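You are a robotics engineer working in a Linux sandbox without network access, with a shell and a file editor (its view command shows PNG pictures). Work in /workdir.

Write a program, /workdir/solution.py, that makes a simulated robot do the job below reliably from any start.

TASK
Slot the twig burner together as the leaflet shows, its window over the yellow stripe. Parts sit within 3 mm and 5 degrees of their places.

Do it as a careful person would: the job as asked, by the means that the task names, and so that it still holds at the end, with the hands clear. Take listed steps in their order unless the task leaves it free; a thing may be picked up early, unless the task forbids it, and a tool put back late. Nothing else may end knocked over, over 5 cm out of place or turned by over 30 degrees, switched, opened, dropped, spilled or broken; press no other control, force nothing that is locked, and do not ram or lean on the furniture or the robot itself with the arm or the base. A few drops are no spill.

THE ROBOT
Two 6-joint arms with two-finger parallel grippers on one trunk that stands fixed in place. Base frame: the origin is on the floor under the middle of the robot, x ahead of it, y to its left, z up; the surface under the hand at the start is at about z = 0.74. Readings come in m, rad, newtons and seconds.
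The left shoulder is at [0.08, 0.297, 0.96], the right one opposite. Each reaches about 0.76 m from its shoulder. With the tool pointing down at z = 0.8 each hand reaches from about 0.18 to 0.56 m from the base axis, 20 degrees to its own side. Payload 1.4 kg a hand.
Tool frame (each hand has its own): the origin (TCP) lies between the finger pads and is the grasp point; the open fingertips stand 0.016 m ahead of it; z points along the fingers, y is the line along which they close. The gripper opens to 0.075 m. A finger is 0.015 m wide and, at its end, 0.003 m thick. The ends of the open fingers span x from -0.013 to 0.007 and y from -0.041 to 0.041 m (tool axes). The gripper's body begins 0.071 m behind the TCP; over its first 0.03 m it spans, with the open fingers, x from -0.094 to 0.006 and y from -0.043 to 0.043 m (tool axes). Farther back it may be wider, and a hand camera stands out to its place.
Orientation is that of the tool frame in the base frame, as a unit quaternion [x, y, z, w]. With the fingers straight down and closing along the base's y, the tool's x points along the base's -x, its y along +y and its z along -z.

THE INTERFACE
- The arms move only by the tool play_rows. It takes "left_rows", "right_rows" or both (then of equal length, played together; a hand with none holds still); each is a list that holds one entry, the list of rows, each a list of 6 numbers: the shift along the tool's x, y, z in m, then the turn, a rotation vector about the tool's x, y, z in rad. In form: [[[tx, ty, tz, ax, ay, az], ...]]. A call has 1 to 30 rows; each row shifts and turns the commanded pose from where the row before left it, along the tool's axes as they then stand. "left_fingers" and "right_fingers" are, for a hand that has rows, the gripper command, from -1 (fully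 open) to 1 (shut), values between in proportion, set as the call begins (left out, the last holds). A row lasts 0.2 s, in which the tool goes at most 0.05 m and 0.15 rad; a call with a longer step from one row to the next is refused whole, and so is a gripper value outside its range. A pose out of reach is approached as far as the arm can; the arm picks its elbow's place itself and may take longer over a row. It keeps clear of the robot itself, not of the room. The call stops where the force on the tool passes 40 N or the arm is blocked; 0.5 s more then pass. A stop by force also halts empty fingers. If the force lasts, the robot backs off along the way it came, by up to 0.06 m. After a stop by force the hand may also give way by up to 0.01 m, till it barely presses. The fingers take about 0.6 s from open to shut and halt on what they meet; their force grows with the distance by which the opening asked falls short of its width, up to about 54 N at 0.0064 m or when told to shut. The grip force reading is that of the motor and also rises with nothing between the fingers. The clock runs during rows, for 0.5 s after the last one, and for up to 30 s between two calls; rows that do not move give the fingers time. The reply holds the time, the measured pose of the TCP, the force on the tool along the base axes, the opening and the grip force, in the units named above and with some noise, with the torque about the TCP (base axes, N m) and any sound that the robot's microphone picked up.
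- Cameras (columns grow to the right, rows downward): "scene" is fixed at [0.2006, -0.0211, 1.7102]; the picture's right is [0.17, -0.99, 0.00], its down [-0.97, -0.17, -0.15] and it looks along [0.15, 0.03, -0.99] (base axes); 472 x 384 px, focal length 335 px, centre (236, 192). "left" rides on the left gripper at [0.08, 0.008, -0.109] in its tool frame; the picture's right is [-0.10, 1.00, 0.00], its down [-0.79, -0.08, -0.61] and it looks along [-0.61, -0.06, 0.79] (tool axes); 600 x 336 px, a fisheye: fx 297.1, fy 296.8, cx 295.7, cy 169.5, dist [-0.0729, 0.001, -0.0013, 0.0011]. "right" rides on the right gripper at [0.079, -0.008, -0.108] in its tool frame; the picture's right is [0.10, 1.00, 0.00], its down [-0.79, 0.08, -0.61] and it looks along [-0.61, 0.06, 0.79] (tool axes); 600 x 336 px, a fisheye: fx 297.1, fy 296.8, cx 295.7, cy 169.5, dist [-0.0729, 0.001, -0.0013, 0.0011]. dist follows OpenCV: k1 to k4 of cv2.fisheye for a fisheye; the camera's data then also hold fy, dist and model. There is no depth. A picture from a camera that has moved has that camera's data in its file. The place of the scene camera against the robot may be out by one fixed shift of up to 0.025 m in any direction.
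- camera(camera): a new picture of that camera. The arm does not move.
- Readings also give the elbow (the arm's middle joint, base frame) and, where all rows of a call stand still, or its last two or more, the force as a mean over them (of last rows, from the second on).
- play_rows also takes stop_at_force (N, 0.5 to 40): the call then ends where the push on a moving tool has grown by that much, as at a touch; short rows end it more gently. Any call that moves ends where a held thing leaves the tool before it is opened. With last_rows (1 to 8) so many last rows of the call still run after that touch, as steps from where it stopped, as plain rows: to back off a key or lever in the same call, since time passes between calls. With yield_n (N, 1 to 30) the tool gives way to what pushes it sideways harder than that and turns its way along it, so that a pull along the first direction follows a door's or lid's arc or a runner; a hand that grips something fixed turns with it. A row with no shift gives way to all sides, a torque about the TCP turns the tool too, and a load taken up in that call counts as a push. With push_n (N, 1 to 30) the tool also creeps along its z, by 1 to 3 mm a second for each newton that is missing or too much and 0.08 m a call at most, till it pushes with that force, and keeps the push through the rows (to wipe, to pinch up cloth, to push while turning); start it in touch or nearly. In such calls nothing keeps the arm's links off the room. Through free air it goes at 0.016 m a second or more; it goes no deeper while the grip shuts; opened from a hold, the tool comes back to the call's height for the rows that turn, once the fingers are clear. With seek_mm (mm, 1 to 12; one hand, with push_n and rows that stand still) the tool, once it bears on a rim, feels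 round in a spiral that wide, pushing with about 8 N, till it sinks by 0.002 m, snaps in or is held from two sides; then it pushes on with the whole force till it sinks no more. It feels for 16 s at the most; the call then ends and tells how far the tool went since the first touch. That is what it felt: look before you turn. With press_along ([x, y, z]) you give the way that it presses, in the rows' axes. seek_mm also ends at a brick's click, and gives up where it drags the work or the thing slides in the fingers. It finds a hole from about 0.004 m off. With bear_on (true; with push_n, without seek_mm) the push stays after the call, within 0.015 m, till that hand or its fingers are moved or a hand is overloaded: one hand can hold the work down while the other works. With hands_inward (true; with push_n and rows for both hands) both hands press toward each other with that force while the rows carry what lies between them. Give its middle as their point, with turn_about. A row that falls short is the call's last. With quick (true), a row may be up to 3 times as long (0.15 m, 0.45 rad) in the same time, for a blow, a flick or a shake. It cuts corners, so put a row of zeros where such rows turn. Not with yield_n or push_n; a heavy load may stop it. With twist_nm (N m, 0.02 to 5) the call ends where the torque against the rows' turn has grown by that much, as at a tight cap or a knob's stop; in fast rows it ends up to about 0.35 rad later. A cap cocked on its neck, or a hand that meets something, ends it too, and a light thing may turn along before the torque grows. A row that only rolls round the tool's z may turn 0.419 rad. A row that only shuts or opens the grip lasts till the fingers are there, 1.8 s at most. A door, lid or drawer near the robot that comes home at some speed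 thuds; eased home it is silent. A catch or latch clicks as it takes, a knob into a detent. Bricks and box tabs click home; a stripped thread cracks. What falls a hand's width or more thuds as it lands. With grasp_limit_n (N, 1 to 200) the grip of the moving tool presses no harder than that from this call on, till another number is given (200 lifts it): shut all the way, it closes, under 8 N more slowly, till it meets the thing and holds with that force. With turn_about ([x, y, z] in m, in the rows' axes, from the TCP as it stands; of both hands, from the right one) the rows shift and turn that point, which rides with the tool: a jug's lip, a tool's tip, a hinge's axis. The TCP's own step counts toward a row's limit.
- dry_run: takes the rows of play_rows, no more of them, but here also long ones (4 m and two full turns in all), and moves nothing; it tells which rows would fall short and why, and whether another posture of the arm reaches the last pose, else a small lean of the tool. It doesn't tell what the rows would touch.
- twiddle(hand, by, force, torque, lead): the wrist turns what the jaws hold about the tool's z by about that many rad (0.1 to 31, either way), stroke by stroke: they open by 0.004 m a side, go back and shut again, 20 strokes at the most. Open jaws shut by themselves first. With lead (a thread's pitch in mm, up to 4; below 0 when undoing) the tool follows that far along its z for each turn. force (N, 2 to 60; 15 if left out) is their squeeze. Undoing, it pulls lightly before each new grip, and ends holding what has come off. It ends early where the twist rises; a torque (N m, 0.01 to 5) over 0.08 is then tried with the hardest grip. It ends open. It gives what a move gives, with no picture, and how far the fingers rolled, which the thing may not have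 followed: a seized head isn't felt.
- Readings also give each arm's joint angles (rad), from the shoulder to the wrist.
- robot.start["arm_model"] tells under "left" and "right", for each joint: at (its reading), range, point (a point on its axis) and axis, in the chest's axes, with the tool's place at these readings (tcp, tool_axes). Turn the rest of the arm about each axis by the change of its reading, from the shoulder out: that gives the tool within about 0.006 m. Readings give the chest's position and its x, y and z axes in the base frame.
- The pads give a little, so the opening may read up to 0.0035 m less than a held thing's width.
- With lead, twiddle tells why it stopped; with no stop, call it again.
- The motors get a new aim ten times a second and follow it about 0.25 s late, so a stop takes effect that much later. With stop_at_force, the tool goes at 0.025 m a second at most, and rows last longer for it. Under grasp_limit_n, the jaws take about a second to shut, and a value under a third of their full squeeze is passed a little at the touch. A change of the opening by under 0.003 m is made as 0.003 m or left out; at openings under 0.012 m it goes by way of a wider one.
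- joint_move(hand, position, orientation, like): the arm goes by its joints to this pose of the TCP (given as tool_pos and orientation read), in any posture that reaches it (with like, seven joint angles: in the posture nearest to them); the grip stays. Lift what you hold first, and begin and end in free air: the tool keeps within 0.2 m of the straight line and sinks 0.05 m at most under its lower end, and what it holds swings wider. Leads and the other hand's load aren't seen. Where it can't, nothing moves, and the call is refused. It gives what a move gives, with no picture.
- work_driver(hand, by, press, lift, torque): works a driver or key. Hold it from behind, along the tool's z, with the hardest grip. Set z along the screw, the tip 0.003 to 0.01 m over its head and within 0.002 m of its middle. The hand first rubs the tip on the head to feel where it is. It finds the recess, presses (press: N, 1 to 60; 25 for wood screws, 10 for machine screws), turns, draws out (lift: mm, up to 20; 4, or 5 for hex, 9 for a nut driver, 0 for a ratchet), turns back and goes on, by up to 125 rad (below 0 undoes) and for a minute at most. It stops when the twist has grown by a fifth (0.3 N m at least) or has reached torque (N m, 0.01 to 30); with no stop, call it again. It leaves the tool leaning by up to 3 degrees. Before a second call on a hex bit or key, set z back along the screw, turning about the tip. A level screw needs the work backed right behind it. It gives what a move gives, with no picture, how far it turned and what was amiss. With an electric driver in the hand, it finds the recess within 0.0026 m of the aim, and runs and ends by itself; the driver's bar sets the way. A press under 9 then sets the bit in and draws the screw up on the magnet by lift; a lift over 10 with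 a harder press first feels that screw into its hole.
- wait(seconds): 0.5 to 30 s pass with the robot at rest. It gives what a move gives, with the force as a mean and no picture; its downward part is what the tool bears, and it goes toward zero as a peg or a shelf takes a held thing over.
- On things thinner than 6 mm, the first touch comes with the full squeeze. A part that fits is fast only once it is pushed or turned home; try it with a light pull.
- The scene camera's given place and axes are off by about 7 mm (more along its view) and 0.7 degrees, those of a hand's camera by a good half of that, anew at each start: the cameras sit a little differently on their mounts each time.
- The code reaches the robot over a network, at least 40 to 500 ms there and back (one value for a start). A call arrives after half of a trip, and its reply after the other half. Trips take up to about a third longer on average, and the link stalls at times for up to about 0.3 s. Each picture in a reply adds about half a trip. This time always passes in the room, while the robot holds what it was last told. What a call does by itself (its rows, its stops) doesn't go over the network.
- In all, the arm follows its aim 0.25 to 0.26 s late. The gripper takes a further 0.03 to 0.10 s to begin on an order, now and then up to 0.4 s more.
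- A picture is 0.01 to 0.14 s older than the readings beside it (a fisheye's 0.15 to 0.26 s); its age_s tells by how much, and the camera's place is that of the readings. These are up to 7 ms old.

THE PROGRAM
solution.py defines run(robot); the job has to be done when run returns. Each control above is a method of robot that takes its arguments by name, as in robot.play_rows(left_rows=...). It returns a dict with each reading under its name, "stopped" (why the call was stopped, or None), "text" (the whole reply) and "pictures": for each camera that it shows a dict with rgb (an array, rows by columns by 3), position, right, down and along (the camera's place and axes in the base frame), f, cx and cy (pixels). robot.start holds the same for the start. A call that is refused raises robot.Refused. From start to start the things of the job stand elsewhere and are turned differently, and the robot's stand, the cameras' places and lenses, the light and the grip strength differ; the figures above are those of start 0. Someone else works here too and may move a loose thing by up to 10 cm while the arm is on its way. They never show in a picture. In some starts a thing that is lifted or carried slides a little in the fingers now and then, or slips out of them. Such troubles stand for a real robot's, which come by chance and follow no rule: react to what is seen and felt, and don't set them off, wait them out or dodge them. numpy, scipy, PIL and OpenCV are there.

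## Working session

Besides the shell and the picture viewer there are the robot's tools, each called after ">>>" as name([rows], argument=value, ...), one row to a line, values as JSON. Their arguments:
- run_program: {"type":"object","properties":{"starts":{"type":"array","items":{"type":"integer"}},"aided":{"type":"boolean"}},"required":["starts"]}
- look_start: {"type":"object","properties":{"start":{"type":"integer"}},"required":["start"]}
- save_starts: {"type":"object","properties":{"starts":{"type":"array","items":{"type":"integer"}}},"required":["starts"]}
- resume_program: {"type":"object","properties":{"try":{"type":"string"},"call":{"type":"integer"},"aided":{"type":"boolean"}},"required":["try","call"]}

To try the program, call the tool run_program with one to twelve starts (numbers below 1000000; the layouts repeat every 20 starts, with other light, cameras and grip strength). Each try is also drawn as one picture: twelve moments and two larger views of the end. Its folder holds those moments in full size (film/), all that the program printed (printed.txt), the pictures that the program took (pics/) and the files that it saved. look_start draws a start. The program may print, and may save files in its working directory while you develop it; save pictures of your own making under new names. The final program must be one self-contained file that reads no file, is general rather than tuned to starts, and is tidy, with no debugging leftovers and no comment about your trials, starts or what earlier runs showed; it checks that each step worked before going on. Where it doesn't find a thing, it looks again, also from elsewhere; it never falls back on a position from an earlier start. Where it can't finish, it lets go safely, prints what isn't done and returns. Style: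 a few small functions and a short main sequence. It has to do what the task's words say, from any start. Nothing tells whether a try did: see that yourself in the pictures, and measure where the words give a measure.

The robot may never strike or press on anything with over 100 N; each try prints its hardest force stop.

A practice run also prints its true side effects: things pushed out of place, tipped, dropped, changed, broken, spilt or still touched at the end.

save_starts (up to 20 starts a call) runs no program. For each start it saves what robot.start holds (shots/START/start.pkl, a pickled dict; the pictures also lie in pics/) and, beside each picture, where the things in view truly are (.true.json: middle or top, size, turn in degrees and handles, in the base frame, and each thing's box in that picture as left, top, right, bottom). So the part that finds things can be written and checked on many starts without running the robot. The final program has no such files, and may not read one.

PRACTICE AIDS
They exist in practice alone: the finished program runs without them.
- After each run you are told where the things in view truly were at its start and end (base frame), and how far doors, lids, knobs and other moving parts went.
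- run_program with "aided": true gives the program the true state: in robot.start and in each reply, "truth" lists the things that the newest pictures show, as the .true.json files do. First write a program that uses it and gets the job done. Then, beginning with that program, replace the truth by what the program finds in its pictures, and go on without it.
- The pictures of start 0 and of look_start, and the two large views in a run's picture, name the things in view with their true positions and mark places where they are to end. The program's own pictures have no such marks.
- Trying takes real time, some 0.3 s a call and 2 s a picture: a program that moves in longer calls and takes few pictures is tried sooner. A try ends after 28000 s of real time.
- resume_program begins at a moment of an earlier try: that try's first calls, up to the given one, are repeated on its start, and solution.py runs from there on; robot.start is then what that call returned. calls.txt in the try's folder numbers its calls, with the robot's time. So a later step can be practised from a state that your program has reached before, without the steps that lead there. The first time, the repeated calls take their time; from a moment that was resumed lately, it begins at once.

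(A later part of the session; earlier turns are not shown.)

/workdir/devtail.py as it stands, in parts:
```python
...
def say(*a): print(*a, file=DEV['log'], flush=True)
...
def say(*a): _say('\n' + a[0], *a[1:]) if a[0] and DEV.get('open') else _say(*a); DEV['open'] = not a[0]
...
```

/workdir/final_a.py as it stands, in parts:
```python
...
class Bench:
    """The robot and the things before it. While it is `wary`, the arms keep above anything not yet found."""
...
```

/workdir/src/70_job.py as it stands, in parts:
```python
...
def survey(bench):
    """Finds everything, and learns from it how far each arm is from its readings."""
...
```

>>> run_program(starts=[195,196,197,198,199,200,201,202,203,204,205,206])

```text
start 195: the program ran to its end; ended at 798 s after 516 calls; force stops 0; side effects: none; picture: runs/056_start195/film.png
truly, at the start (base frame, m): side plate middle [0.495, 0.264, 0.808], turned 1.0 degrees; side plate middle [0.496, 0.228, 0.808], turned 1.0 degrees; plain plate middle [0.497, 0.192, 0.801], turned 1.0 degrees; window plate middle [0.497, 0.156, 0.801], turned 1.0 degrees; fire grate middle [0.226, 0.022, 0.752], turned 80.0 degrees; firebrick liner middle [0.486, -0.1, 0.803], turned -80.0 degrees; firebrick liner middle [0.495, -0.151, 0.803], turned -80.0 degrees; flue top middle [0.382, -0.265, 0.75], turned -11.0 degrees; lower pot bar middle [0.278, 0.215, 0.762], turned 15.0 degrees; upper pot bar middle [0.289, 0.176, 0.762], turned 15.0 degrees; bar comb middle [0.284, 0.195, 0.749], turned -75.0 degrees; burner foot plate middle [0.375, 0.025, 0.746], turned -90.0 degrees; plate comb middle [0.496, 0.21, 0.756], turned -89.0 degrees; liner comb middle [0.491, -0.125, 0.752], turned -80.0 degrees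; leaflet middle [0.674, 0.025, 0.873], turned -90.0 degrees
truly, at the end (base frame, m): side plate middle [0.376, -0.023, 0.807], turned 0.0 degrees; side plate middle [0.376, 0.073, 0.807], turned 0.0 degrees; plain plate middle [0.423, 0.025, 0.807], turned -90.0 degrees; window plate middle [0.327, 0.025, 0.807], turned -90.0 degrees; fire grate middle [0.375, 0.026, 0.756], turned 90.0 degrees; firebrick liner middle [0.374, 0.062, 0.801], turned -90.0 degrees; flue top middle [0.375, 0.026, 0.872], turned -90.0 degrees; lower pot bar middle [0.376, 0.025, 0.885], turned 0.0 degrees; upper pot bar middle [0.375, 0.025, 0.885], turned -90.0 degrees; blanket middle [0.419, -0.477, 0.763], its own corners [[0.283, -0.474, 0.741], [0.389, -0.522, 0.741], [0.488, -0.43, 0.745], [0.446, -0.562, 0.741]], 21% lying open; bar comb middle [0.283, 0.198, 0.749], turned -75.0 degrees; plate comb middle [0.496, 0.211, 0.756], turned -89.0 degrees; liner comb middle [0.491, -0.126, 0.752], turned -80.0 degrees

start 196: the program ran to its end; ended at 815 s after 630 calls; force stops 0; side effects: none; picture: runs/056_start196/film.png
truly, at the start (base frame, m): side plate middle [0.563, 0.245, 0.808], turned 2.0 degrees; side plate middle [0.564, 0.209, 0.808], turned 2.0 degrees; plain plate middle [0.565, 0.173, 0.801], turned 2.0 degrees; window plate middle [0.566, 0.137, 0.801], turned 2.0 degrees; fire grate middle [0.325, 0.054, 0.752], turned -72.0 degrees; firebrick liner middle [0.517, -0.132, 0.803], turned -78.0 degrees; firebrick liner middle [0.528, -0.183, 0.803], turned -78.0 degrees; flue top middle [0.36, -0.232, 0.75], turned 131.0 degrees; lower pot bar middle [0.393, 0.221, 0.762], turned -19.0 degrees; upper pot bar middle [0.38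, 0.183, 0.762], turned -19.0 degrees; bar comb middle [0.386, 0.202, 0.749], turned -109.0 degrees; plate comb middle [0.564, 0.191, 0.756], turned -88.0 degrees; burner foot plate middle [0.475, 0.025, 0.746], turned -90.0 degrees; liner comb middle [0.522, -0.158, 0.752], turned -78.0 degrees
truly, at the end (base frame, m): side plate middle [0.476, -0.023, 0.807], turned 0.0 degrees; side plate middle [0.476, 0.073, 0.807], turned 0.0 degrees; plain plate middle [0.523, 0.024, 0.807], turned -90.0 degrees; window plate middle [0.427, 0.024, 0.807], turned -90.0 degrees; fire grate middle [0.475, 0.025, 0.756], turned -90.0 degrees; firebrick liner middle [0.475, 0.061, 0.801], turned -90.0 degrees; firebrick liner middle [0.475, -0.011, 0.801], turned -90.0 degrees; flue top middle [0.476, 0.024, 0.872], turned 90.0 degrees; lower pot bar middle [0.476, 0.024, 0.885], turned 0.0 degrees; upper pot bar middle [0.475, 0.024, 0.885], turned -90.0 degrees; blanket middle [0.519, -0.477, 0.763], its own corners [[0.383, -0.474, 0.741], [0.489, -0.522, 0.741], [0.587, -0.43, 0.745], [0.546, -0.562, 0.741]], 21% lying open; bar comb middle [0.386, 0.202, 0.749], turned -109.0 degrees; liner comb middle [0.522, -0.158, 0.752], turned -78.0 degrees; plate comb middle [0.564, 0.191, 0.756], turned -89.0 degrees

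start 197: the program ran to its end; ended at 767 s after 531 calls; force stops 0; side effects: none; picture: runs/056_start197/film.png
truly, at the start (base frame, m): side plate middle [0.487, 0.262, 0.808], turned -7.0 degrees; side plate middle [0.483, 0.226, 0.808], turned -7.0 degrees; plain plate middle [0.478, 0.19, 0.801], turned -7.0 degrees; window plate middle [0.474, 0.155, 0.801], turned -7.0 degrees; fire grate middle [0.285, -0.244, 0.752], turned 179.0 degrees; firebrick liner middle [0.545, -0.118, 0.803], turned -106.0 degrees; firebrick liner middle [0.531, -0.168, 0.803], turned -106.0 degrees; flue top middle [0.4, -0.155, 0.75], turned -83.0 degrees; lower pot bar middle [0.33, 0.238, 0.762], turned -3.0 degrees; upper pot bar middle [0.328, 0.198, 0.762], turned -3.0 degrees; bar comb middle [0.329, 0.218, 0.749], turned -93.0 degrees; plate comb middle [0.481, 0.208, 0.756], turned -97.0 degrees; burner foot plate middle [0.425, 0.025, 0.746], turned -90.0 degrees; liner comb middle [0.538, -0.143, 0.752], turned -106.0 degrees; leaflet middle [0.717, 0.01, 0.873], turned -92.0 degrees
truly, at the end (base frame, m): side plate middle [0.426, -0.023, 0.807], turned 0.0 degrees; side plate middle [0.426, 0.073, 0.807], turned 0.0 degrees; plain plate middle [0.473, 0.025, 0.807], turned -90.0 degrees; window plate middle [0.377, 0.024, 0.807], turned -90.0 degrees; fire grate middle [0.425, 0.025, 0.756], turned 90.0 degrees; firebrick liner middle [0.425, 0.061, 0.801], turned -90.0 degrees; flue top middle [0.425, 0.025, 0.872], turned -90.0 degrees; lower pot bar middle [0.426, 0.025, 0.885], turned 0.0 degrees; upper pot bar middle [0.425, 0.025, 0.885], turned -90.0 degrees; blanket middle [0.469, -0.477, 0.763], its own corners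 [[0.333, -0.474, 0.741], [0.439, -0.522, 0.741], [0.537, -0.43, 0.745], [0.496, -0.562, 0.741]], 21% lying open; bar comb middle [0.329, 0.219, 0.749], turned -93.0 degrees; plate comb middle [0.481, 0.208, 0.756], turned -97.0 degrees; liner comb middle [0.537, -0.144, 0.752], turned -106.0 degrees

start 198: the program ran to its end; ended at 1107 s after 596 calls; force stops 0; side effects: none; picture: runs/056_start198/film.png
truly, at the start (base frame, m): side plate middle [0.486, 0.305, 0.808], turned -9.0 degrees; side plate middle [0.48, 0.269, 0.808], turned -9.0 degrees; plain plate middle [0.474, 0.234, 0.801], turned -9.0 degrees; window plate middle [0.468, 0.198, 0.801], turned -9.0 degrees; fire grate middle [0.271, 0.088, 0.752], turned 46.0 degrees; firebrick liner middle [0.545, -0.078, 0.803], turned -99.0 degrees; firebrick liner middle [0.537, -0.13, 0.803], turned -99.0 degrees; flue top middle [0.339, -0.11, 0.75], turned -81.0 degrees; lower pot bar middle [0.333, 0.248, 0.762], turned -16.0 degrees; upper pot bar middle [0.322, 0.21, 0.762], turned -16.0 degrees; bar comb middle [0.327, 0.229, 0.749], turned -106.0 degrees; burner foot plate middle [0.425, 0.075, 0.746], turned -90.0 degrees; plate comb middle [0.477, 0.251, 0.756], turned -99.0 degrees; liner comb middle [0.541, -0.104, 0.752], turned -99.0 degrees
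truly, at the end (base frame, m): side plate middle [0.426, 0.027, 0.807], turned 0.0 degrees; side plate middle [0.425, 0.123, 0.807], turned 0.0 degrees; plain plate middle [0.473, 0.075, 0.807], turned -90.0 degrees; window plate middle [0.377, 0.075, 0.807], turned -90.0 degrees; fire grate middle [0.425, 0.075, 0.756], turned -90.0 degrees; firebrick liner middle [0.425, 0.111, 0.801], turned -90.0 degrees; flue top middle [0.425, 0.075, 0.872], turned -90.0 degrees; lower pot bar middle [0.425, 0.075, 0.884], turned 0.0 degrees; upper pot bar middle [0.424, 0.076, 0.884], turned -90.0 degrees; blanket middle [0.469, -0.427, 0.763], its own corners [[0.333, -0.424, 0.741], [0.439, -0.472, 0.741], [0.538, -0.38, 0.745], [0.496, -0.512, 0.741]], 21% lying open; bar comb middle [0.327, 0.228, 0.749], turned -106.0 degrees; plate comb middle [0.477, 0.251, 0.756], turned -99.0 degrees; burner foot plate middle [0.425, 0.075, 0.746], turned -90.0 degrees

start 199: the program ran to its end; ended at 841 s after 535 calls; force stops 0; side effects: none; picture: runs/056_start199/film.png
truly, at the start (base frame, m): side plate middle [0.541, 0.242, 0.808], turned -1.0 degrees; side plate middle [0.54, 0.206, 0.808], turned -1.0 degrees; plain plate middle [0.54, 0.17, 0.801], turned -1.0 degrees; window plate middle [0.539, 0.134, 0.801], turned -1.0 degrees; fire grate middle [0.281, -0.097, 0.752], turned 79.0 degrees; firebrick liner middle [0.562, -0.13, 0.803], turned -89.0 degrees; firebrick liner middle [0.563, -0.182, 0.803], turned -89.0 degrees; flue top middle [0.358, -0.285, 0.75], turned -7.0 degrees; lower pot bar middle [0.34, 0.198, 0.762], turned 5.0 degrees; upper pot bar middle [0.343, 0.158, 0.762], turned 5.0 degrees; bar comb middle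 [0.342, 0.178, 0.749], turned -85.0 degrees; burner foot plate middle [0.425, 0.025, 0.746], turned -90.0 degrees; plate comb middle [0.54, 0.188, 0.756], turned -91.0 degrees; liner comb middle [0.563, -0.156, 0.752], turned -89.0 degrees
truly, at the end (base frame, m): side plate middle [0.425, -0.023, 0.807], turned 0.0 degrees; side plate middle [0.425, 0.073, 0.807], turned 0.0 degrees; plain plate middle [0.473, 0.025, 0.807], turned -90.0 degrees; window plate middle [0.377, 0.025, 0.807], turned -90.0 degrees; fire grate middle [0.425, 0.026, 0.756], turned 90.0 degrees; firebrick liner middle [0.426, 0.061, 0.801], turned -90.0 degrees; flue top middle [0.424, 0.024, 0.872], turned -90.0 degrees; lower pot bar middle [0.424, 0.024, 0.885], turned 0.0 degrees; upper pot bar middle [0.424, 0.024, 0.885], turned -90.0 degrees; blanket middle [0.469, -0.477, 0.763], its own corners [[0.333, -0.474, 0.741], [0.439, -0.522, 0.741], [0.538, -0.43, 0.745], [0.496, -0.562, 0.741]], 21% lying open; bar comb middle [0.341, 0.18, 0.749], turned -85.0 degrees; plate comb middle [0.54, 0.188, 0.756], turned -91.0 degrees; liner comb middle [0.563, -0.156, 0.752], turned -89.0 degrees

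start 200: the program ran to its end; ended at 1058 s after 559 calls; force stops 0; side effects: none; picture: runs/056_start200/film.png
truly, at the start (base frame, m): side plate middle [0.443, 0.311, 0.808], turned -1.0 degrees; side plate middle [0.442, 0.275, 0.808], turned -1.0 degrees; plain plate middle [0.442, 0.239, 0.801], turned -1.0 degrees; window plate middle [0.442, 0.203, 0.801], turned -1.0 degrees; fire grate middle [0.233, -0.049, 0.752], turned -4.0 degrees; firebrick liner middle [0.51, -0.109, 0.803], turned -91.0 degrees; firebrick liner middle [0.509, -0.161, 0.803], turned -91.0 degrees; flue top middle [0.345, -0.19, 0.75], turned 3.0 degrees; lower pot bar middle [0.229, 0.22, 0.762], turned 8.0 degrees; upper pot bar middle [0.235, 0.181, 0.762], turned 8.0 degrees; burner foot plate middle [0.375, 0.075, 0.746], turned -90.0 degrees; bar comb middle [0.232, 0.201, 0.749], turned -82.0 degrees; plate comb middle [0.442, 0.257, 0.756], turned -91.0 degrees; liner comb middle [0.51, -0.135, 0.752], turned -91.0 degrees; leaflet middle [0.678, 0.066, 0.873], turned -90.0 degrees; blanket middle [0.419, -0.427, 0.763], its own corners [[0.283, -0.424, 0.741], [0.389, -0.472, 0.741], [0.487, -0.38, 0.745], [0.446, -0.512, 0.741]], 21% lying open
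truly, at the end (base frame, m): side plate middle [0.375, 0.027, 0.807], turned 0.0 degrees; side plate middle [0.376, 0.123, 0.807], turned 0.0 degrees; plain plate middle [0.423, 0.075, 0.807], turned -90.0 degrees; window plate middle [0.327, 0.074, 0.807], turned -90.0 degrees; fire grate middle [0.374, 0.075, 0.756], turned -90.0 degrees; firebrick liner middle [0.375, 0.111, 0.801], turned -90.0 degrees; firebrick liner middle [0.375, 0.039, 0.801], turned -90.0 degrees; flue top middle [0.376, 0.075, 0.872], turned -90.0 degrees; lower pot bar middle [0.375, 0.074, 0.884], turned 0.0 degrees; upper pot bar middle [0.376, 0.074, 0.884], turned -90.0 degrees; blanket middle [0.419, -0.427, 0.763], its own corners [[0.283, -0.424, 0.741], [0.389, -0.472, 0.741], [0.487, -0.38, 0.745], [0.446, -0.512, 0.741]], 21% lying open; plate comb middle [0.442, 0.257, 0.756], turned -91.0 degrees; bar comb middle [0.232, 0.2, 0.749], turned -82.0 degrees; burner foot plate middle [0.375, 0.075, 0.746], turned -90.0 degrees; liner comb middle [0.509, -0.136, 0.752], turned -91.0 degrees

start 201: the program ran to its end; ended at 786 s after 538 calls; force stops 0; side effects: none; picture: runs/056_start201/film.png
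truly, at the start (base frame, m): side plate middle [0.437, 0.353, 0.808], turned 9.0 degrees; side plate middle [0.443, 0.317, 0.808], turned 9.0 degrees; plain plate middle [0.448, 0.281, 0.801], turned 9.0 degrees; window plate middle [0.454, 0.246, 0.801], turned 9.0 degrees; fire grate middle [0.236, 0.15, 0.752], turned 139.0 degrees; firebrick liner middle [0.491, -0.005, 0.803], turned -89.0 degrees; firebrick liner middle [0.492, -0.057, 0.803], turned -89.0 degrees; flue top middle [0.299, -0.068, 0.75], turned 114.0 degrees; lower pot bar middle [0.251, 0.342, 0.762], turned 17.0 degrees; upper pot bar middle [0.263, 0.303, 0.762], turned 17.0 degrees; bar comb middle [0.257, 0.322, 0.749], turned -73.0 degrees; burner foot plate middle [0.375, 0.125, 0.746], turned -90.0 degrees; plate comb middle [0.446, 0.299, 0.756], turned -81.0 degrees; liner comb middle [0.491, -0.031, 0.752], turned -89.0 degrees; leaflet middle [0.665, 0.151, 0.873], turned -93.0 degrees
truly, at the end (base frame, m): side plate middle [0.375, 0.077, 0.807], turned 1.0 degrees; side plate middle [0.375, 0.173, 0.807], turned 1.0 degrees; plain plate middle [0.423, 0.125, 0.807], turned -90.0 degrees; window plate middle [0.327, 0.124, 0.807], turned -90.0 degrees; fire grate middle [0.375, 0.125, 0.756], turned 90.0 degrees; firebrick liner middle [0.375, 0.161, 0.801], turned -90.0 degrees; firebrick liner middle [0.375, 0.089, 0.801], turned -90.0 degrees; flue top middle [0.376, 0.125, 0.872], turned -90.0 degrees; lower pot bar middle [0.376, 0.125, 0.885], turned 0.0 degrees; upper pot bar middle [0.375, 0.124, 0.885], turned -90.0 degrees; bar comb middle [0.257, 0.323, 0.749], turned -73.0 degrees; blanket middle [0.419, -0.377, 0.763], its own corners [[0.283, -0.374, 0.741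], [0.389, -0.422, 0.741], [0.487, -0.33, 0.745], [0.446, -0.462, 0.741]], 21% lying open; plate comb middle [0.445, 0.3, 0.756], turned -81.0 degrees; burner foot plate middle [0.375, 0.125, 0.746], turned -90.0 degrees

start 202: the program ran to its end; ended at 731 s after 502 calls; force stops 0; side effects: none; picture: runs/056_start202/film.png
truly, at the start (base frame, m): side plate middle [0.518, 0.262, 0.808], turned -2.0 degrees; side plate middle [0.517, 0.227, 0.808], turned -2.0 degrees; plain plate middle [0.515, 0.191, 0.801], turned -2.0 degrees; window plate middle [0.514, 0.155, 0.801], turned -2.0 degrees; fire grate middle [0.289, 0.133, 0.752], turned -93.0 degrees; firebrick liner middle [0.45, -0.167, 0.803], turned -75.0 degrees; firebrick liner middle [0.463, -0.217, 0.803], turned -75.0 degrees; flue top middle [0.303, -0.238, 0.75], turned -156.0 degrees; lower pot bar middle [0.363, 0.25, 0.762], turned 0.0 degrees; upper pot bar middle [0.363, 0.21, 0.762], turned 0.0 degrees; burner foot plate middle [0.425, 0.025, 0.746], turned -90.0 degrees; liner comb middle [0.456, -0.192, 0.752], turned -75.0 degrees; bar comb middle [0.363, 0.23, 0.749], turned -90.0 degrees; plate comb middle [0.516, 0.209, 0.756], turned -92.0 degrees
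truly, at the end (base frame, m): side plate middle [0.425, -0.023, 0.807], turned 0.0 degrees; side plate middle [0.424, 0.073, 0.807], turned 0.0 degrees; plain plate middle [0.472, 0.025, 0.807], turned -90.0 degrees; window plate middle [0.377, 0.025, 0.807], turned -90.0 degrees; fire grate middle [0.425, 0.025, 0.756], turned -90.0 degrees; firebrick liner middle [0.424, 0.061, 0.801], turned -90.0 degrees; flue top middle [0.425, 0.024, 0.872], turned -90.0 degrees; lower pot bar middle [0.425, 0.024, 0.884], turned 0.0 degrees; upper pot bar middle [0.425, 0.024, 0.884], turned -90.0 degrees; blanket middle [0.469, -0.477, 0.763], its own corners [[0.333, -0.474, 0.741], [0.439, -0.522, 0.741], [0.538, -0.43, 0.745], [0.496, -0.562, 0.741]], 21% lying open; bar comb middle [0.363, 0.23, 0.749], turned -90.0 degrees; liner comb middle [0.456, -0.192, 0.752], turned -75.0 degrees; plate comb middle [0.516, 0.209, 0.756], turned -92.0 degrees

start 203: the program ran to its end; ended at 792 s after 554 calls; force stops 0; side effects: none; picture: runs/056_start203/film.png
truly, at the start (base frame, m): side plate middle [0.521, 0.197, 0.808], turned 0.0 degrees; side plate middle [0.521, 0.161, 0.808], turned 0.0 degrees; plain plate middle [0.521, 0.125, 0.801], turned 0.0 degrees; window plate middle [0.521, 0.089, 0.801], turned 0.0 degrees; fire grate middle [0.336, -0.241, 0.752], turned 147.0 degrees; firebrick liner middle [0.602, -0.165, 0.803], turned -94.0 degrees; firebrick liner middle [0.598, -0.217, 0.803], turned -94.0 degrees; flue top middle [0.466, -0.236, 0.75], turned -94.0 degrees; lower pot bar middle [0.338, 0.102, 0.762], turned -13.0 degrees; upper pot bar middle [0.329, 0.063, 0.762], turned -13.0 degrees; blanket middle [0.519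, -0.527, 0.763], its own corners [[0.383, -0.524, 0.741], [0.489, -0.572, 0.741], [0.587, -0.48, 0.745], [0.546, -0.612, 0.741]], 21% lying open; bar comb middle [0.333, 0.082, 0.749], turned -103.0 degrees; plate comb middle [0.521, 0.143, 0.756], turned -90.0 degrees
truly, at the end (base frame, m): side plate middle [0.476, -0.073, 0.807], turned 0.0 degrees; side plate middle [0.476, 0.023, 0.807], turned 0.0 degrees; plain plate middle [0.524, -0.025, 0.807], turned 90.0 degrees; window plate middle [0.427, -0.025, 0.807], turned -90.0 degrees; fire grate middle [0.475, -0.024, 0.756], turned 90.0 degrees; firebrick liner middle [0.475, 0.011, 0.801], turned -90.0 degrees; firebrick liner middle [0.475, -0.061, 0.801], turned -90.0 degrees; flue top middle [0.476, -0.025, 0.872], turned -90.0 degrees; lower pot bar middle [0.476, -0.025, 0.885], turned 0.0 degrees; upper pot bar middle [0.476, -0.025, 0.885], turned 90.0 degrees; blanket middle [0.519, -0.527, 0.763], its own corners [[0.383, -0.524, 0.741], [0.489, -0.572, 0.741], [0.587, -0.48, 0.745], [0.546, -0.612, 0.741]], 21% lying open; bar comb middle [0.332, 0.077, 0.749], turned -103.0 degrees; plate comb middle [0.518, 0.142, 0.756], turned -89.0 degrees; liner comb middle [0.6, -0.193, 0.752], turned -94.0 degrees

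start 204: the program ran to its end; ended at 725 s after 537 calls; force stops 0; side effects: none; picture: runs/056_start204/film.png
truly, at the start (base frame, m): side plate middle [0.446, 0.247, 0.808], turned 0.0 degrees; side plate middle [0.446, 0.211, 0.808], turned 0.0 degrees; plain plate middle [0.446, 0.175, 0.801], turned 0.0 degrees; window plate middle [0.445, 0.139, 0.801], turned 0.0 degrees; fire grate middle [0.416, -0.315, 0.752], turned -107.0 degrees; firebrick liner middle [0.424, -0.113, 0.803], turned -70.0 degrees; firebrick liner middle [0.442, -0.161, 0.803], turned -70.0 degrees; flue top middle [0.267, -0.144, 0.75], turned 152.0 degrees; lower pot bar middle [0.298, 0.229, 0.762], turned 2.0 degrees; upper pot bar middle [0.299, 0.189, 0.762], turned 2.0 degrees; blanket middle [0.419, -0.477, 0.763], its own corners [[0.283, -0.474, 0.741], [0.389, -0.522, 0.741], [0.488, -0.43, 0.745], [0.446, -0.562, 0.741]], 21% lying open; bar comb middle [0.299, 0.209, 0.749], turned -88.0 degrees; liner comb middle [0.433, -0.137, 0.752], turned -70.0 degrees; plate comb middle [0.446, 0.193, 0.756], turned -90.0 degrees
truly, at the end (base frame, m): side plate middle [0.375, -0.023, 0.807], turned 0.0 degrees; side plate middle [0.374, 0.073, 0.807], turned 0.0 degrees; plain plate middle [0.423, 0.026, 0.807], turned -90.0 degrees; window plate middle [0.326, 0.025, 0.807], turned -90.0 degrees; fire grate middle [0.375, 0.026, 0.756], turned -90.0 degrees; firebrick liner middle [0.375, 0.061, 0.801], turned -90.0 degrees; firebrick liner middle [0.374, -0.011, 0.801], turned -90.0 degrees; flue top middle [0.375, 0.025, 0.872], turned 90.0 degrees; lower pot bar middle [0.374, 0.025, 0.885], turned 0.0 degrees; upper pot bar middle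 [0.375, 0.024, 0.885], turned -90.0 degrees; blanket middle [0.419, -0.477, 0.763], its own corners [[0.283, -0.474, 0.741], [0.389, -0.522, 0.741], [0.488, -0.43, 0.745], [0.446, -0.562, 0.741]], 21% lying open; bar comb middle [0.298, 0.21, 0.749], turned -89.0 degrees; plate comb middle [0.446, 0.193, 0.756], turned -90.0 degrees; liner comb middle [0.433, -0.137, 0.752], turned -70.0 degrees

start 205: the program ran to its end; ended at 1028 s after 613 calls; force stops 0; side effects: none; picture: runs/056_start205/film.png
truly, at the start (base frame, m): side plate middle [0.487, 0.309, 0.808], turned 5.0 degrees; side plate middle [0.49, 0.274, 0.808], turned 5.0 degrees; plain plate middle [0.493, 0.238, 0.801], turned 5.0 degrees; window plate middle [0.496, 0.202, 0.801], turned 5.0 degrees; fire grate middle [0.277, 0.113, 0.752], turned 158.0 degrees; firebrick liner middle [0.52, -0.057, 0.803], turned -104.0 degrees; firebrick liner middle [0.508, -0.108, 0.803], turned -104.0 degrees; flue top middle [0.308, -0.103, 0.75], turned -5.0 degrees; lower pot bar middle [0.35, 0.268, 0.762], turned 0.0 degrees; upper pot bar middle [0.35, 0.228, 0.762], turned 0.0 degrees; burner foot plate middle [0.425, 0.075, 0.746], turned -90.0 degrees; bar comb middle [0.35, 0.248, 0.749], turned -90.0 degrees; liner comb middle [0.514, -0.082, 0.752], turned -104.0 degrees; plate comb middle [0.492, 0.256, 0.756], turned -85.0 degrees; leaflet middle [0.695, 0.074, 0.873], turned -87.0 degrees
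truly, at the end (base frame, m): side plate middle [0.425, 0.027, 0.807], turned 0.0 degrees; side plate middle [0.426, 0.123, 0.807], turned 0.0 degrees; plain plate middle [0.474, 0.075, 0.807], turned -90.0 degrees; window plate middle [0.377, 0.074, 0.807], turned -90.0 degrees; fire grate middle [0.426, 0.075, 0.756], turned -90.0 degrees; firebrick liner middle [0.425, 0.111, 0.801], turned -90.0 degrees; flue top middle [0.425, 0.075, 0.872], turned 90.0 degrees; lower pot bar middle [0.425, 0.075, 0.885], turned 0.0 degrees; upper pot bar middle [0.424, 0.075, 0.885], turned -90.0 degrees; blanket middle [0.469, -0.427, 0.763], its own corners [[0.333, -0.424, 0.741], [0.439, -0.472, 0.741], [0.537, -0.38, 0.745], [0.496, -0.512, 0.741]], 21% lying open; bar comb middle [0.35, 0.249, 0.749], turned -90.0 degrees; plate comb middle [0.491, 0.256, 0.756], turned -85.0 degrees; burner foot plate middle [0.425, 0.075, 0.746], turned -90.0 degrees
Setback: the plate comb is not to be found.

start 206: the program ran to its end; ended at 826 s after 530 calls; force stops 0; side effects: none; picture: runs/056_start206/film.png
truly, at the start (base frame, m): side plate middle [0.526, 0.248, 0.808], turned 11.0 degrees; side plate middle [0.533, 0.213, 0.808], turned 11.0 degrees; plain plate middle [0.539, 0.177, 0.801], turned 11.0 degrees; window plate middle [0.546, 0.142, 0.801], turned 11.0 degrees; fire grate middle [0.364, -0.321, 0.752], turned -9.0 degrees; firebrick liner middle [0.546, -0.1, 0.803], turned -75.0 degrees; firebrick liner middle [0.559, -0.151, 0.803], turned -75.0 degrees; flue top middle [0.491, -0.276, 0.75], turned 171.0 degrees; lower pot bar middle [0.319, 0.203, 0.762], turned -22.0 degrees; upper pot bar middle [0.304, 0.166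, 0.762], turned -22.0 degrees; burner foot plate middle [0.425, 0.025, 0.746], turned -90.0 degrees; liner comb middle [0.552, -0.125, 0.752], turned -75.0 degrees; bar comb middle [0.312, 0.184, 0.749], turned -112.0 degrees; plate comb middle [0.536, 0.195, 0.756], turned -79.0 degrees; blanket middle [0.469, -0.477, 0.763], its own corners [[0.333, -0.474, 0.741], [0.439, -0.522, 0.741], [0.537, -0.43, 0.745], [0.496, -0.562, 0.741]], 21% lying open
truly, at the end (base frame, m): side plate middle [0.426, -0.023, 0.807], turned 0.0 degrees; side plate middle [0.425, 0.073, 0.807], turned 0.0 degrees; plain plate middle [0.473, 0.025, 0.807], turned -90.0 degrees; window plate middle [0.377, 0.025, 0.807], turned -90.0 degrees; fire grate middle [0.425, 0.025, 0.756], turned -90.0 degrees; firebrick liner middle [0.425, 0.061, 0.801], turned -90.0 degrees; flue top middle [0.425, 0.025, 0.872], turned 90.0 degrees; lower pot bar middle [0.426, 0.025, 0.885], turned 0.0 degrees; upper pot bar middle [0.426, 0.025, 0.885], turned -90.0 degrees; blanket middle [0.469, -0.477, 0.763], its own corners [[0.333, -0.474, 0.741], [0.439, -0.522, 0.741], [0.537, -0.43, 0.745], [0.496, -0.562, 0.741]], 21% lying open; bar comb middle [0.312, 0.186, 0.749], turned -113.0 degrees; plate comb middle [0.536, 0.196, 0.756], turned -79.0 degrees
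```

```bash
cd /workdir && ls runs/056_start205 runs/056_start205/film | head -30; head -5 runs/056_start205/calls.txt | cut -c1-250; for d in runs/056_*; do echo "$(basename $d): $(grep -i -E 'left the tool|thud|stopped|force' $d/calls.txt | cut -c1-140 | head -5 | tr '\n' ';')"; done
```

```text
runs/056_start205:
calls.txt
film
film.png
pics
printed.txt
solution.py

runs/056_start205/film:
00_0s.png
01_21s.png
02_82s.png
03_132s.png
04_170s.png
05_247s.png
06_344s.png
07_524s.png
08_615s.png
09_722s.png
10_890s.png
11_1028s.png
1 0.3 s camera
2 2.4 s play_rows
3 6.1 s play_rows
4 6.4 s camera
5 7.0 s camera
056_start195: 
056_start196: 
056_start197: 
056_start198: 
056_start199: 
056_start200: 
056_start201: 
056_start202: 
056_start203: 
056_start204: 
056_start205: 
056_start206: 
```

View /workdir/runs/056_start205/film.png

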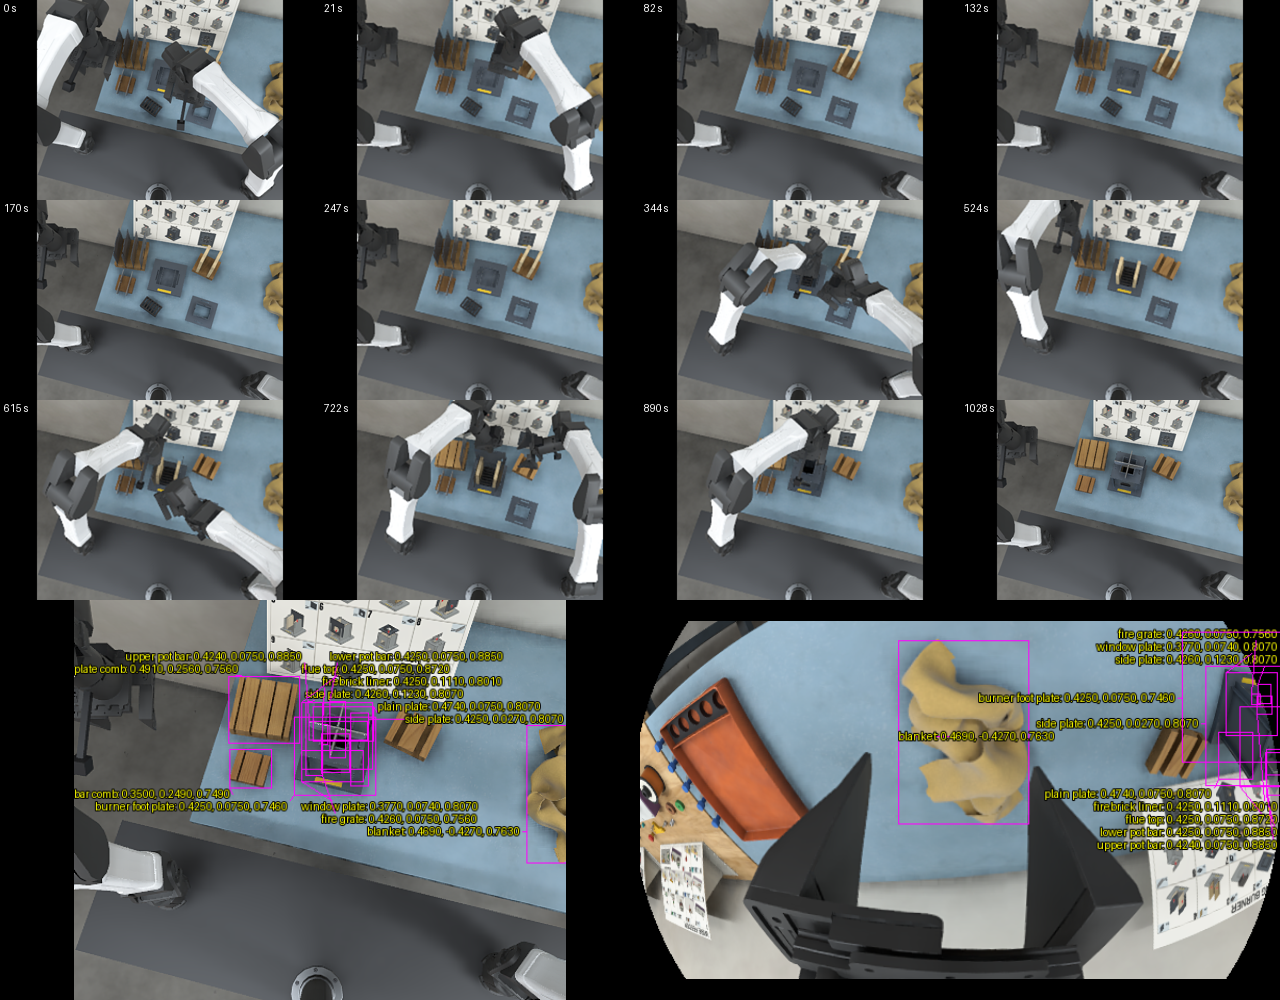

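```bash
cd /workdir && cat > only_survey.py <<'E'
def run(robot):
    b = Bench(robot)
    try: survey(b)
    except Trouble as t: say('  * setback', t)
E
python3 build.py with only_survey.py; ls runs/056_start205/pics | head -80 | grep png | tr '\n' ' '
```

```text
000_left.png 000_right.png 000_scene.png 001_scene.png 005_scene.png 006_scene.png 009_left.png 013_right.png 016_scene.png 019_right.png 023_left.png 027_right.png 031_left.png 032_scene.png 036_right.png 040_left.png 043_left.png 047_right.png 051_left.png 055_right.png 059_left.png 063_right.png 067_left.png 071_right.png 073_right.png 076_scene.png 077_scene.png 078_scene.png 080_left.png 084_right.png 087_scene.png 090_right.png 093_left.png 097_right.png 100_left.png 101_scene.png 105_right.png 108_left.png 111_left.png 113_left.png 
```

>>> run_program(starts=[205])

```text
start 205: the program ran to its end; ended at 120 s after 41 calls; force stops 0; side effects: none; picture: runs/057_start205/film.png
truly, at the start (base frame, m): side plate middle [0.487, 0.309, 0.808], turned 5.0 degrees; side plate middle [0.49, 0.274, 0.808], turned 5.0 degrees; plain plate middle [0.493, 0.238, 0.801], turned 5.0 degrees; window plate middle [0.496, 0.202, 0.801], turned 5.0 degrees; fire grate middle [0.277, 0.113, 0.752], turned 158.0 degrees; firebrick liner middle [0.52, -0.057, 0.803], turned -104.0 degrees; firebrick liner middle [0.508, -0.108, 0.803], turned -104.0 degrees; flue top middle [0.308, -0.103, 0.75], turned -5.0 degrees; lower pot bar middle [0.35, 0.268, 0.762], turned 0.0 degrees; upper pot bar middle [0.35, 0.228, 0.762], turned 0.0 degrees; burner foot plate middle [0.425, 0.075, 0.746], turned -90.0 degrees; bar comb middle [0.35, 0.248, 0.749], turned -90.0 degrees; liner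 comb middle [0.514, -0.082, 0.752], turned -104.0 degrees; plate comb middle [0.492, 0.256, 0.756], turned -85.0 degrees; leaflet middle [0.695, 0.074, 0.873], turned -87.0 degrees
truly, at the end (base frame, m): side plate middle [0.487, 0.309, 0.808], turned 5.0 degrees; side plate middle [0.49, 0.274, 0.808], turned 5.0 degrees; plain plate middle [0.493, 0.238, 0.801], turned 5.0 degrees; window plate middle [0.496, 0.202, 0.801], turned 5.0 degrees; fire grate middle [0.277, 0.113, 0.752], turned 158.0 degrees; firebrick liner middle [0.52, -0.057, 0.803], turned -104.0 degrees; firebrick liner middle [0.508, -0.108, 0.803], turned -104.0 degrees; flue top middle [0.308, -0.103, 0.75], turned -5.0 degrees; lower pot bar middle [0.35, 0.268, 0.762], turned 0.0 degrees; upper pot bar middle [0.35, 0.228, 0.762], turned 0.0 degrees; bar comb middle [0.35, 0.248, 0.749], turned -90.0 degrees; liner comb middle [0.514, -0.082, 0.752], turned -104.0 degrees; plate comb middle [0.492, 0.256, 0.756], turned -85.0 degrees; burner foot plate middle [0.425, 0.075, 0.746], turned -90.0 degrees; blanket middle [0.469, -0.427, 0.763], its own corners [[0.333, -0.424, 0.741], [0.439, -0.472, 0.741], [0.537, -0.38, 0.745], [0.496, -0.512, 0.741]], 21% lying open
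calls 41 pics 18 cpu 45
```

```bash
cd /workdir && cp final_a.py solution.py && wc -l solution.py && cat runs/057_start205/log.txt | head -80; ls runs | tail -30
```

```text
1825 solution.py
| fingers ok n110 q0.75 d5.7/0.2 | fingers ok n108 q0.65 d4.1/0.2 
look 0 s 
look 1 s 
look 2 s 
  search scene foot plate 0.64 [460.  85.   0.]

look 3 l 
  bearing left foot plate 0.54 0.77 322
| foot plate ok n254 q0.82 d0.4/0.6 
look 4 r 
  bearing right foot plate 0.72 0.66 344
| foot plate ok n282 q0.74 d0.3/0.3 
look 5 s 
  search scene bar comb 0.7 [537.5 -80.  -15. ]
  search scene liner comb 0.43 [477.5 217.5   5. ]
  search scene flue top 0.51 [ 322.5 -100.    85. ]
  search scene plate comb 0.19 [382.5 262.5 -10. ]
  search scene fire grate 0.43 [290. 115.  70.]

look 6 r 
  bearing right bar comb 0.61 0.35 206

look 7 l 
  bearing left liner comb 0.35 0.53 273
| liner comb NO n102 q0.57 d0.0/0.0 
look 8 r 
  bearing right flue top 0.56 0.64 323
| flue top ok n365 q0.65 d0.3/0.1 
look 9 l 
  bearing left fire grate 0.62 0.71 241
| fire grate ok n277 q0.70 d1.1/0.2 
look 10 s 
  search scene liner comb 0.66 [512.5 -75.  -15. ]
  search scene bar comb 0.5 [507.5 240.    5. ]
  search scene plate comb 0.19 [487.5 255.    5. ]

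look 11 r 
  bearing right liner comb 0.52 0.75 275
| liner comb ok n120 q0.65 d0.8/0.1 
look 12 l 
  bearing left bar comb 0.46 0.56 181
| bar comb NO n72 q0.53 d0.0/0.0 
look 13 l 
  search left bar comb 0.62 [342.5 242.5   5. ]
  search left plate comb 0.3 [467.5 255.   10. ]

look 14 l 
  bearing left bar comb 0.71 0.74 195
| bar comb ok n81 q0.78 d0.4/0.0 
look 15 l 
  bearing left plate comb 0.52 0.69 712
| plate comb ok n201 q0.74 d0.4/0.1 
look 16 l | foot plate ok n284 q0.79 d0.7/0.3 | fingers ok n110 q0.80 d0.0/0.0 | liner comb ok n95 q0.72 d3.3/0.2 | plate comb ok n176 q0.77 d3.2/0.3 | bar comb ok n81 q0.78 d2.8/0.1 | flue top ok n351 q0.74 d1.4/0.0 | fire grate ok n155 q0.80 d1.0/0.1 | left liner ok n46 q0.86 d0.5/0.0 | right liner ok n69 q0.85 d0.6/0.2 | right side plate ok n76 q0.55 d0.1/0.3 | left side plate ok n31 q0.56 d0.2/0.2 | plain plate ok n124 q0.65 d0.2/0.3 | window plate ok n115 q0.71 d0.3/0.4 | lower pot bar ok n58 q0.79 d0.6/0.2 | upper pot bar ok n52 q0.81 d0.2/0.3 
look 17 r | foot plate ok n299 q0.77 d5.4/0.8 | fingers ok n108 q0.63 d0.0/0.0 | liner comb ok n88 q0.71 d1.0/0.2 | plate comb ok n149 q0.71 d0.6/0.1 | bar comb ok n54 q0.71 d0.2/0.0 | flue top ok n271 q0.73 d0.3/0.0 | fire grate ok n256 q0.71 d0.2/0.0 | left liner ok n13 q0.73 d0.3/0.1 | right liner ok n77 q0.83 d0.4/0.0 | right side plate ok n116 q0.81 d0.4/0.1 | left side plate ok n124 q0.74 d0.5/0.2 | plain plate ok n92 q0.71 d0.7/0.0 | window plate ok n142 q0.72 d0.3/0.0 | lower pot bar ok n58 q0.78 d0.1/0.0 | upper pot bar ok n59 q0.65 d0.1/0.0 051_start181
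051_start182
052_start172
053_start181
054_start183
054_start184
054_start185
054_start186
054_start187
054_start188
054_start189
054_start190
054_start191
054_start192
054_start193
054_start194
055_start190
056_start195
056_start196
056_start197
056_start198
056_start199
056_start200
056_start201
056_start202
056_start203
056_start204
056_start205
056_start206
057_start205
```

```bash
cd /workdir && cat runs/056_start205/printed.txt; ls runs/056_start205 runs/056_start205/pics | head -100; head -60 runs/056_start205/calls.txt
```

```text
Setback: the plate comb is not to be found.
runs/056_start205:
calls.txt
film
film.png
pics
printed.txt
solution.py

runs/056_start205/pics:
000_left.json
000_left.png
000_right.json
000_right.png
000_scene.json
000_scene.png
001_scene.json
001_scene.png
005_scene.json
005_scene.png
006_scene.json
006_scene.png
009_left.json
009_left.png
013_right.json
013_right.png
016_scene.json
016_scene.png
019_right.json
019_right.png
023_left.json
023_left.png
027_right.json
027_right.png
031_left.json
031_left.png
032_scene.json
032_scene.png
036_right.json
036_right.png
040_left.json
040_left.png
043_left.json
043_left.png
047_right.json
047_right.png
051_left.json
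051_left.png
055_right.json
055_right.png
059_left.json
059_left.png
063_right.json
063_right.png
067_left.json
067_left.png
071_right.json
071_right.png
073_right.json
073_right.png
076_scene.json
076_scene.png
077_scene.json
077_scene.png
078_scene.json
078_scene.png
080_left.json
080_left.png
084_right.json
084_right.png
087_scene.json
087_scene.png
090_right.json
090_right.png
093_left.json
093_left.png
097_right.json
097_right.png
100_left.json
100_left.png
101_scene.json
101_scene.png
105_right.json
105_right.png
108_left.json
108_left.png
111_left.json
111_left.png
113_left.json
113_left.png
116_left.json
116_left.png
118_left.json
118_left.png
121_right.json
121_right.png
125_left.json
125_left.png
127_left.json
127_left.png
132_left.json
1 0.3 s camera
2 2.4 s play_rows
3 6.1 s play_rows
4 6.4 s camera
5 7.0 s camera
6 12.2 s play_rows
7 12.4 s camera
8 16.5 s play_rows
9 20.9 s play_rows
10 21.1 s camera
11 26.0 s play_rows
12 26.2 s camera
13 44.3 s play_rows
14 44.6 s camera
15 48.9 s play_rows
16 51.5 s play_rows
17 51.7 s camera
18 55.0 s play_rows
19 60.2 s play_rows
20 60.4 s camera
21 66.2 s play_rows
22 69.4 s play_rows
23 69.6 s camera
24 70.5 s camera
25 81.8 s play_rows
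26 85.6 s play_rows
27 85.8 s camera
28 90.1 s play_rows
29 93.3 s play_rows
30 93.5 s camera
31 104.2 s play_rows
32 104.4 s camera
33 107.2 s play_rows
34 110.4 s play_rows
35 110.6 s camera
36 116.6 s play_rows
37 119.1 s play_rows
38 119.3 s camera
39 124.5 s play_rows
40 127.0 s play_rows
41 127.2 s camera
42 132.3 s play_rows
43 135.1 s play_rows
44 135.3 s camera
45 140.8 s play_rows
46 143.6 s play_rows
47 143.8 s camera
48 149.3 s play_rows
49 151.3 s play_rows
50 151.5 s camera
51 156.2 s play_rows
52 160.0 s play_rows
53 160.2 s camera
54 164.7 s play_rows
55 164.9 s camera
56 169.8 s play_rows
57 170.0 s camera
58 170.3 s camera
59 170.9 s camera
60 176.2 s play_rows
```

```bash
cd /workdir && python3 - <<'E'
from PIL import Image
import os
d='runs/056_start205/pics/'
names=['016_scene','032_scene','023_left','040_left','043_left','051_left','059_left','067_left']
ims=[Image.open(d+n+'.png').convert('RGB') for n in names]
W=1200;H=384+3*336
o=Image.new('RGB',(W,H))
o.paste(ims[0],(0,0));o.paste(ims[1],(600,0))
for i,im in enumerate(ims[2:]):
    o.paste(im,((i%2)*600,384+(i//2)*336))
o.save('view/a.png')
E
grep -n "def " solution.py | head -150
```

```text
35:def pose(shift=(0, 0, 0), turn=(0, 0, 0)):
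44:def inverse(a):
48:def carry(a, points):
53:def raised(a, height):
57:def pointing(point, yaw, pitch):
62:def step_of(a):
67:def stepped(a, step):
71:def adjoint(a):
77:def between(a, b, count):
83:def unit(v):
89:def rectangle(u0, u1, v0, v1):
93:def mirrored(half):
98:def prism(outline, low, high, axes='xyz', holes=()):
109:def block(x0, x1, y0, y1, z0, z1):
116:    def __init__(self, faces, plain=(), piece=7):
138:    def hides(self, eye, points):
164:def sheet(half, holes=()):
168:def foot_shape():
175:def grate_shape():
182:def flue_shape():
191:def comb_shape(length, width, height, slots, gap):
198:def hand_shape(opening):
200:    def ring(side, z, near, far):
227:    def __init__(self, data):
239:    def project(self, points):
249:    def shows(self, pixels, border=3):
257:    def read(self, image, pixels):
266:    def __init__(self, picture, shape, place, others):
285:    def search(self, span, most=6):
303:    def weights(self, steps, blur):
308:    def match(self, spread, rng):
338:def doubt(shift, turn):
346:    def __init__(self):
350:    def enrol(self, member, doubts):
356:    def slopes(self, cells=(), values=None):
362:    def spread(self, slopes):
365:    def rewrite(self, cells, slopes, fresh):
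371:    def learn(self, expect, seen, firm):
389:    def __init__(self, belief, name, shape, wooden=False, stripe=None):
394:    def correct(self, step):
399:    def pose(self):
403:    def box(self):
406:    def slopes(self):
410:    def put(self, place, doubts, on=None):
416:    def slack(self, doubts):
421:    def loosen(self, doubts):
424:    def hand_to(self, arm, place, doubts):
429:    def leave_hand(self):
447:    def __init__(self, belief, name, shape, seat, hold, spans, weight, corner=(0, 0), shifts=(0,), leans=(0,)):
456:    def done(self):
460:    def loose(self):
464:    def stance(self):
469:    def grip(self, yaw, pitch, shift):
475:    def leaning(self, lean):
480:    def balls(self):
489:def make_parts(belief, foot):
491:    def make(name, shape, seat, *args, **more):
509:def make_comb(belief, name, size, gap, slots, parts):
531:    def __init__(self, start, side):
540:    def forward(self, angles):
551:    def clip(self, angles):
554:    def solve(self, goals, near=None, bent=0):
595:    def __init__(self, robot, belief, side):
607:    def load(self):
610:    def correct(self, change):
614:    def loosen(self, doubts):
617:    def bends(self, angles):
626:    def refresh(self):
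634:    def slopes(self):
637:    def camera(self):
642:    def take(self, reply):
650:    def arrive(self, read, near):
663:    def posture(self, goal):
668:    def postures(self, goals):
672:    def play(self, aims, rest=1, opening=None, **options):
688:    def sweep(self, aims, pace, turn=0.08, **options):
696:    def travel(self, postures, pace=0.035, **options):
710:    def glide(self, goal, pace=0.015, **options):
715:    def settle(self, goal, within=1.2 * MM, tries=4):
723:    def grip(self, opening, **options):
726:    def balls(self, angles, opening, truly=True):
754:    def hides(eye, points):
763:    def camera(self):
767:def relative(eye, body):
777:    def __init__(self, robot):
795:    def bodies(self):
798:    def other(self, arm):
801:    def covers(self, camera, but):
807:    def riders(self, base):
811:    def whole(self, base):
816:    def rack(self, base):
821:    def jog(self, thing, shift):
826:    def snap(self, eye):
833:    def chart(self, picture, eye, but=()):
841:    def search(self, eye, things):
844:        def scan(thing):
858:    def take_bearing(self, arm, thing):
867:    def match(self, picture, arm, body, slack=None, slide=0, whole=False, rough=None):
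892:    def sight(self, picture, arm, body, new=False):
903:    def slid(self, picture, arm, part, match):
912:    def shifted(self, picture, arm, body, match):
922:    def accept(self, match, arm, body, new=False):
929:    def look(self, arm, *bodies):
934:    def check_hold(self, arm, *eyes):
940:    def blur(self, arm, tool, bodies, focus):
962:    def __init__(self, picture, camera, covers):
971:    def level(self, height):
985:    def find(self, body, shape, refuted=(), anywhere=True):
1014:def leaflet_edge(charts):
1029:def upper_edges(shape):
1037:def gathered(image, spots, weights):
1045:def averaged(image, patch, turn):
1061:def box_gap(balls, boxes):
1070:def clearance(bench, arm, angles, opening, skip=(), keep_out=(), fingers=True):
1083:def waypoints(bench, arm, ends):
1099:def route(bench, arm, goal, opening):
1101:    def gaps(angles):
1132:def go(bench, arm, goal, opening=None):
1145:def park(bench, arm):
1152:def watch(bench, arm, bodies, focus, keep_out=()):
1172:def headroom(bench, part):
1181:def strain(bench, arm, part, tools, lift):
1192:def best_grip(bench, part, berth):
1214:def facing(part, berth):
1220:def sits(part, berth):
1231:    def __init__(self, bench, part, berth, flip):
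1242:    def rim(self):
1246:    def offset(self):
1249:    def goal(self, x, y, z, roll=0, pitch=0):
1257:    def post_lookout(self):
1265:    def line_up(self):
1277:    def hover(self, *offsets):
1289:    def relax(self):
1293:    def back_out(self):
1299:    def aim(self, x, y, z, roll=0, pitch=0, bear_x=0, bear_y=0):
1306:    def push(self, *stops, pace=2.5 * MM):
1311:    def find_wall(self, tilt):
1321:    def corner_first(self, roll=5, pitch=4):
1339:    def lower(self, x, z, y=0, pitch=0):
1351:    def steer(self, *offsets):
1355:    def ease(self, x, z, pitch=0):
1363:    def straight(self):
1371:    def face(self, side):
1380:    def catch(self, side, pitch, depth, righting=0.):
1393:    def interlock(self, pitch=5.5):
1405:    def insert(self):
1421:def withdraw(bench):
1431:def nearest_arm(bench, point):
1436:def lookouts(bench, overhead):
1448:def confirm(bench, arm, thing):
```

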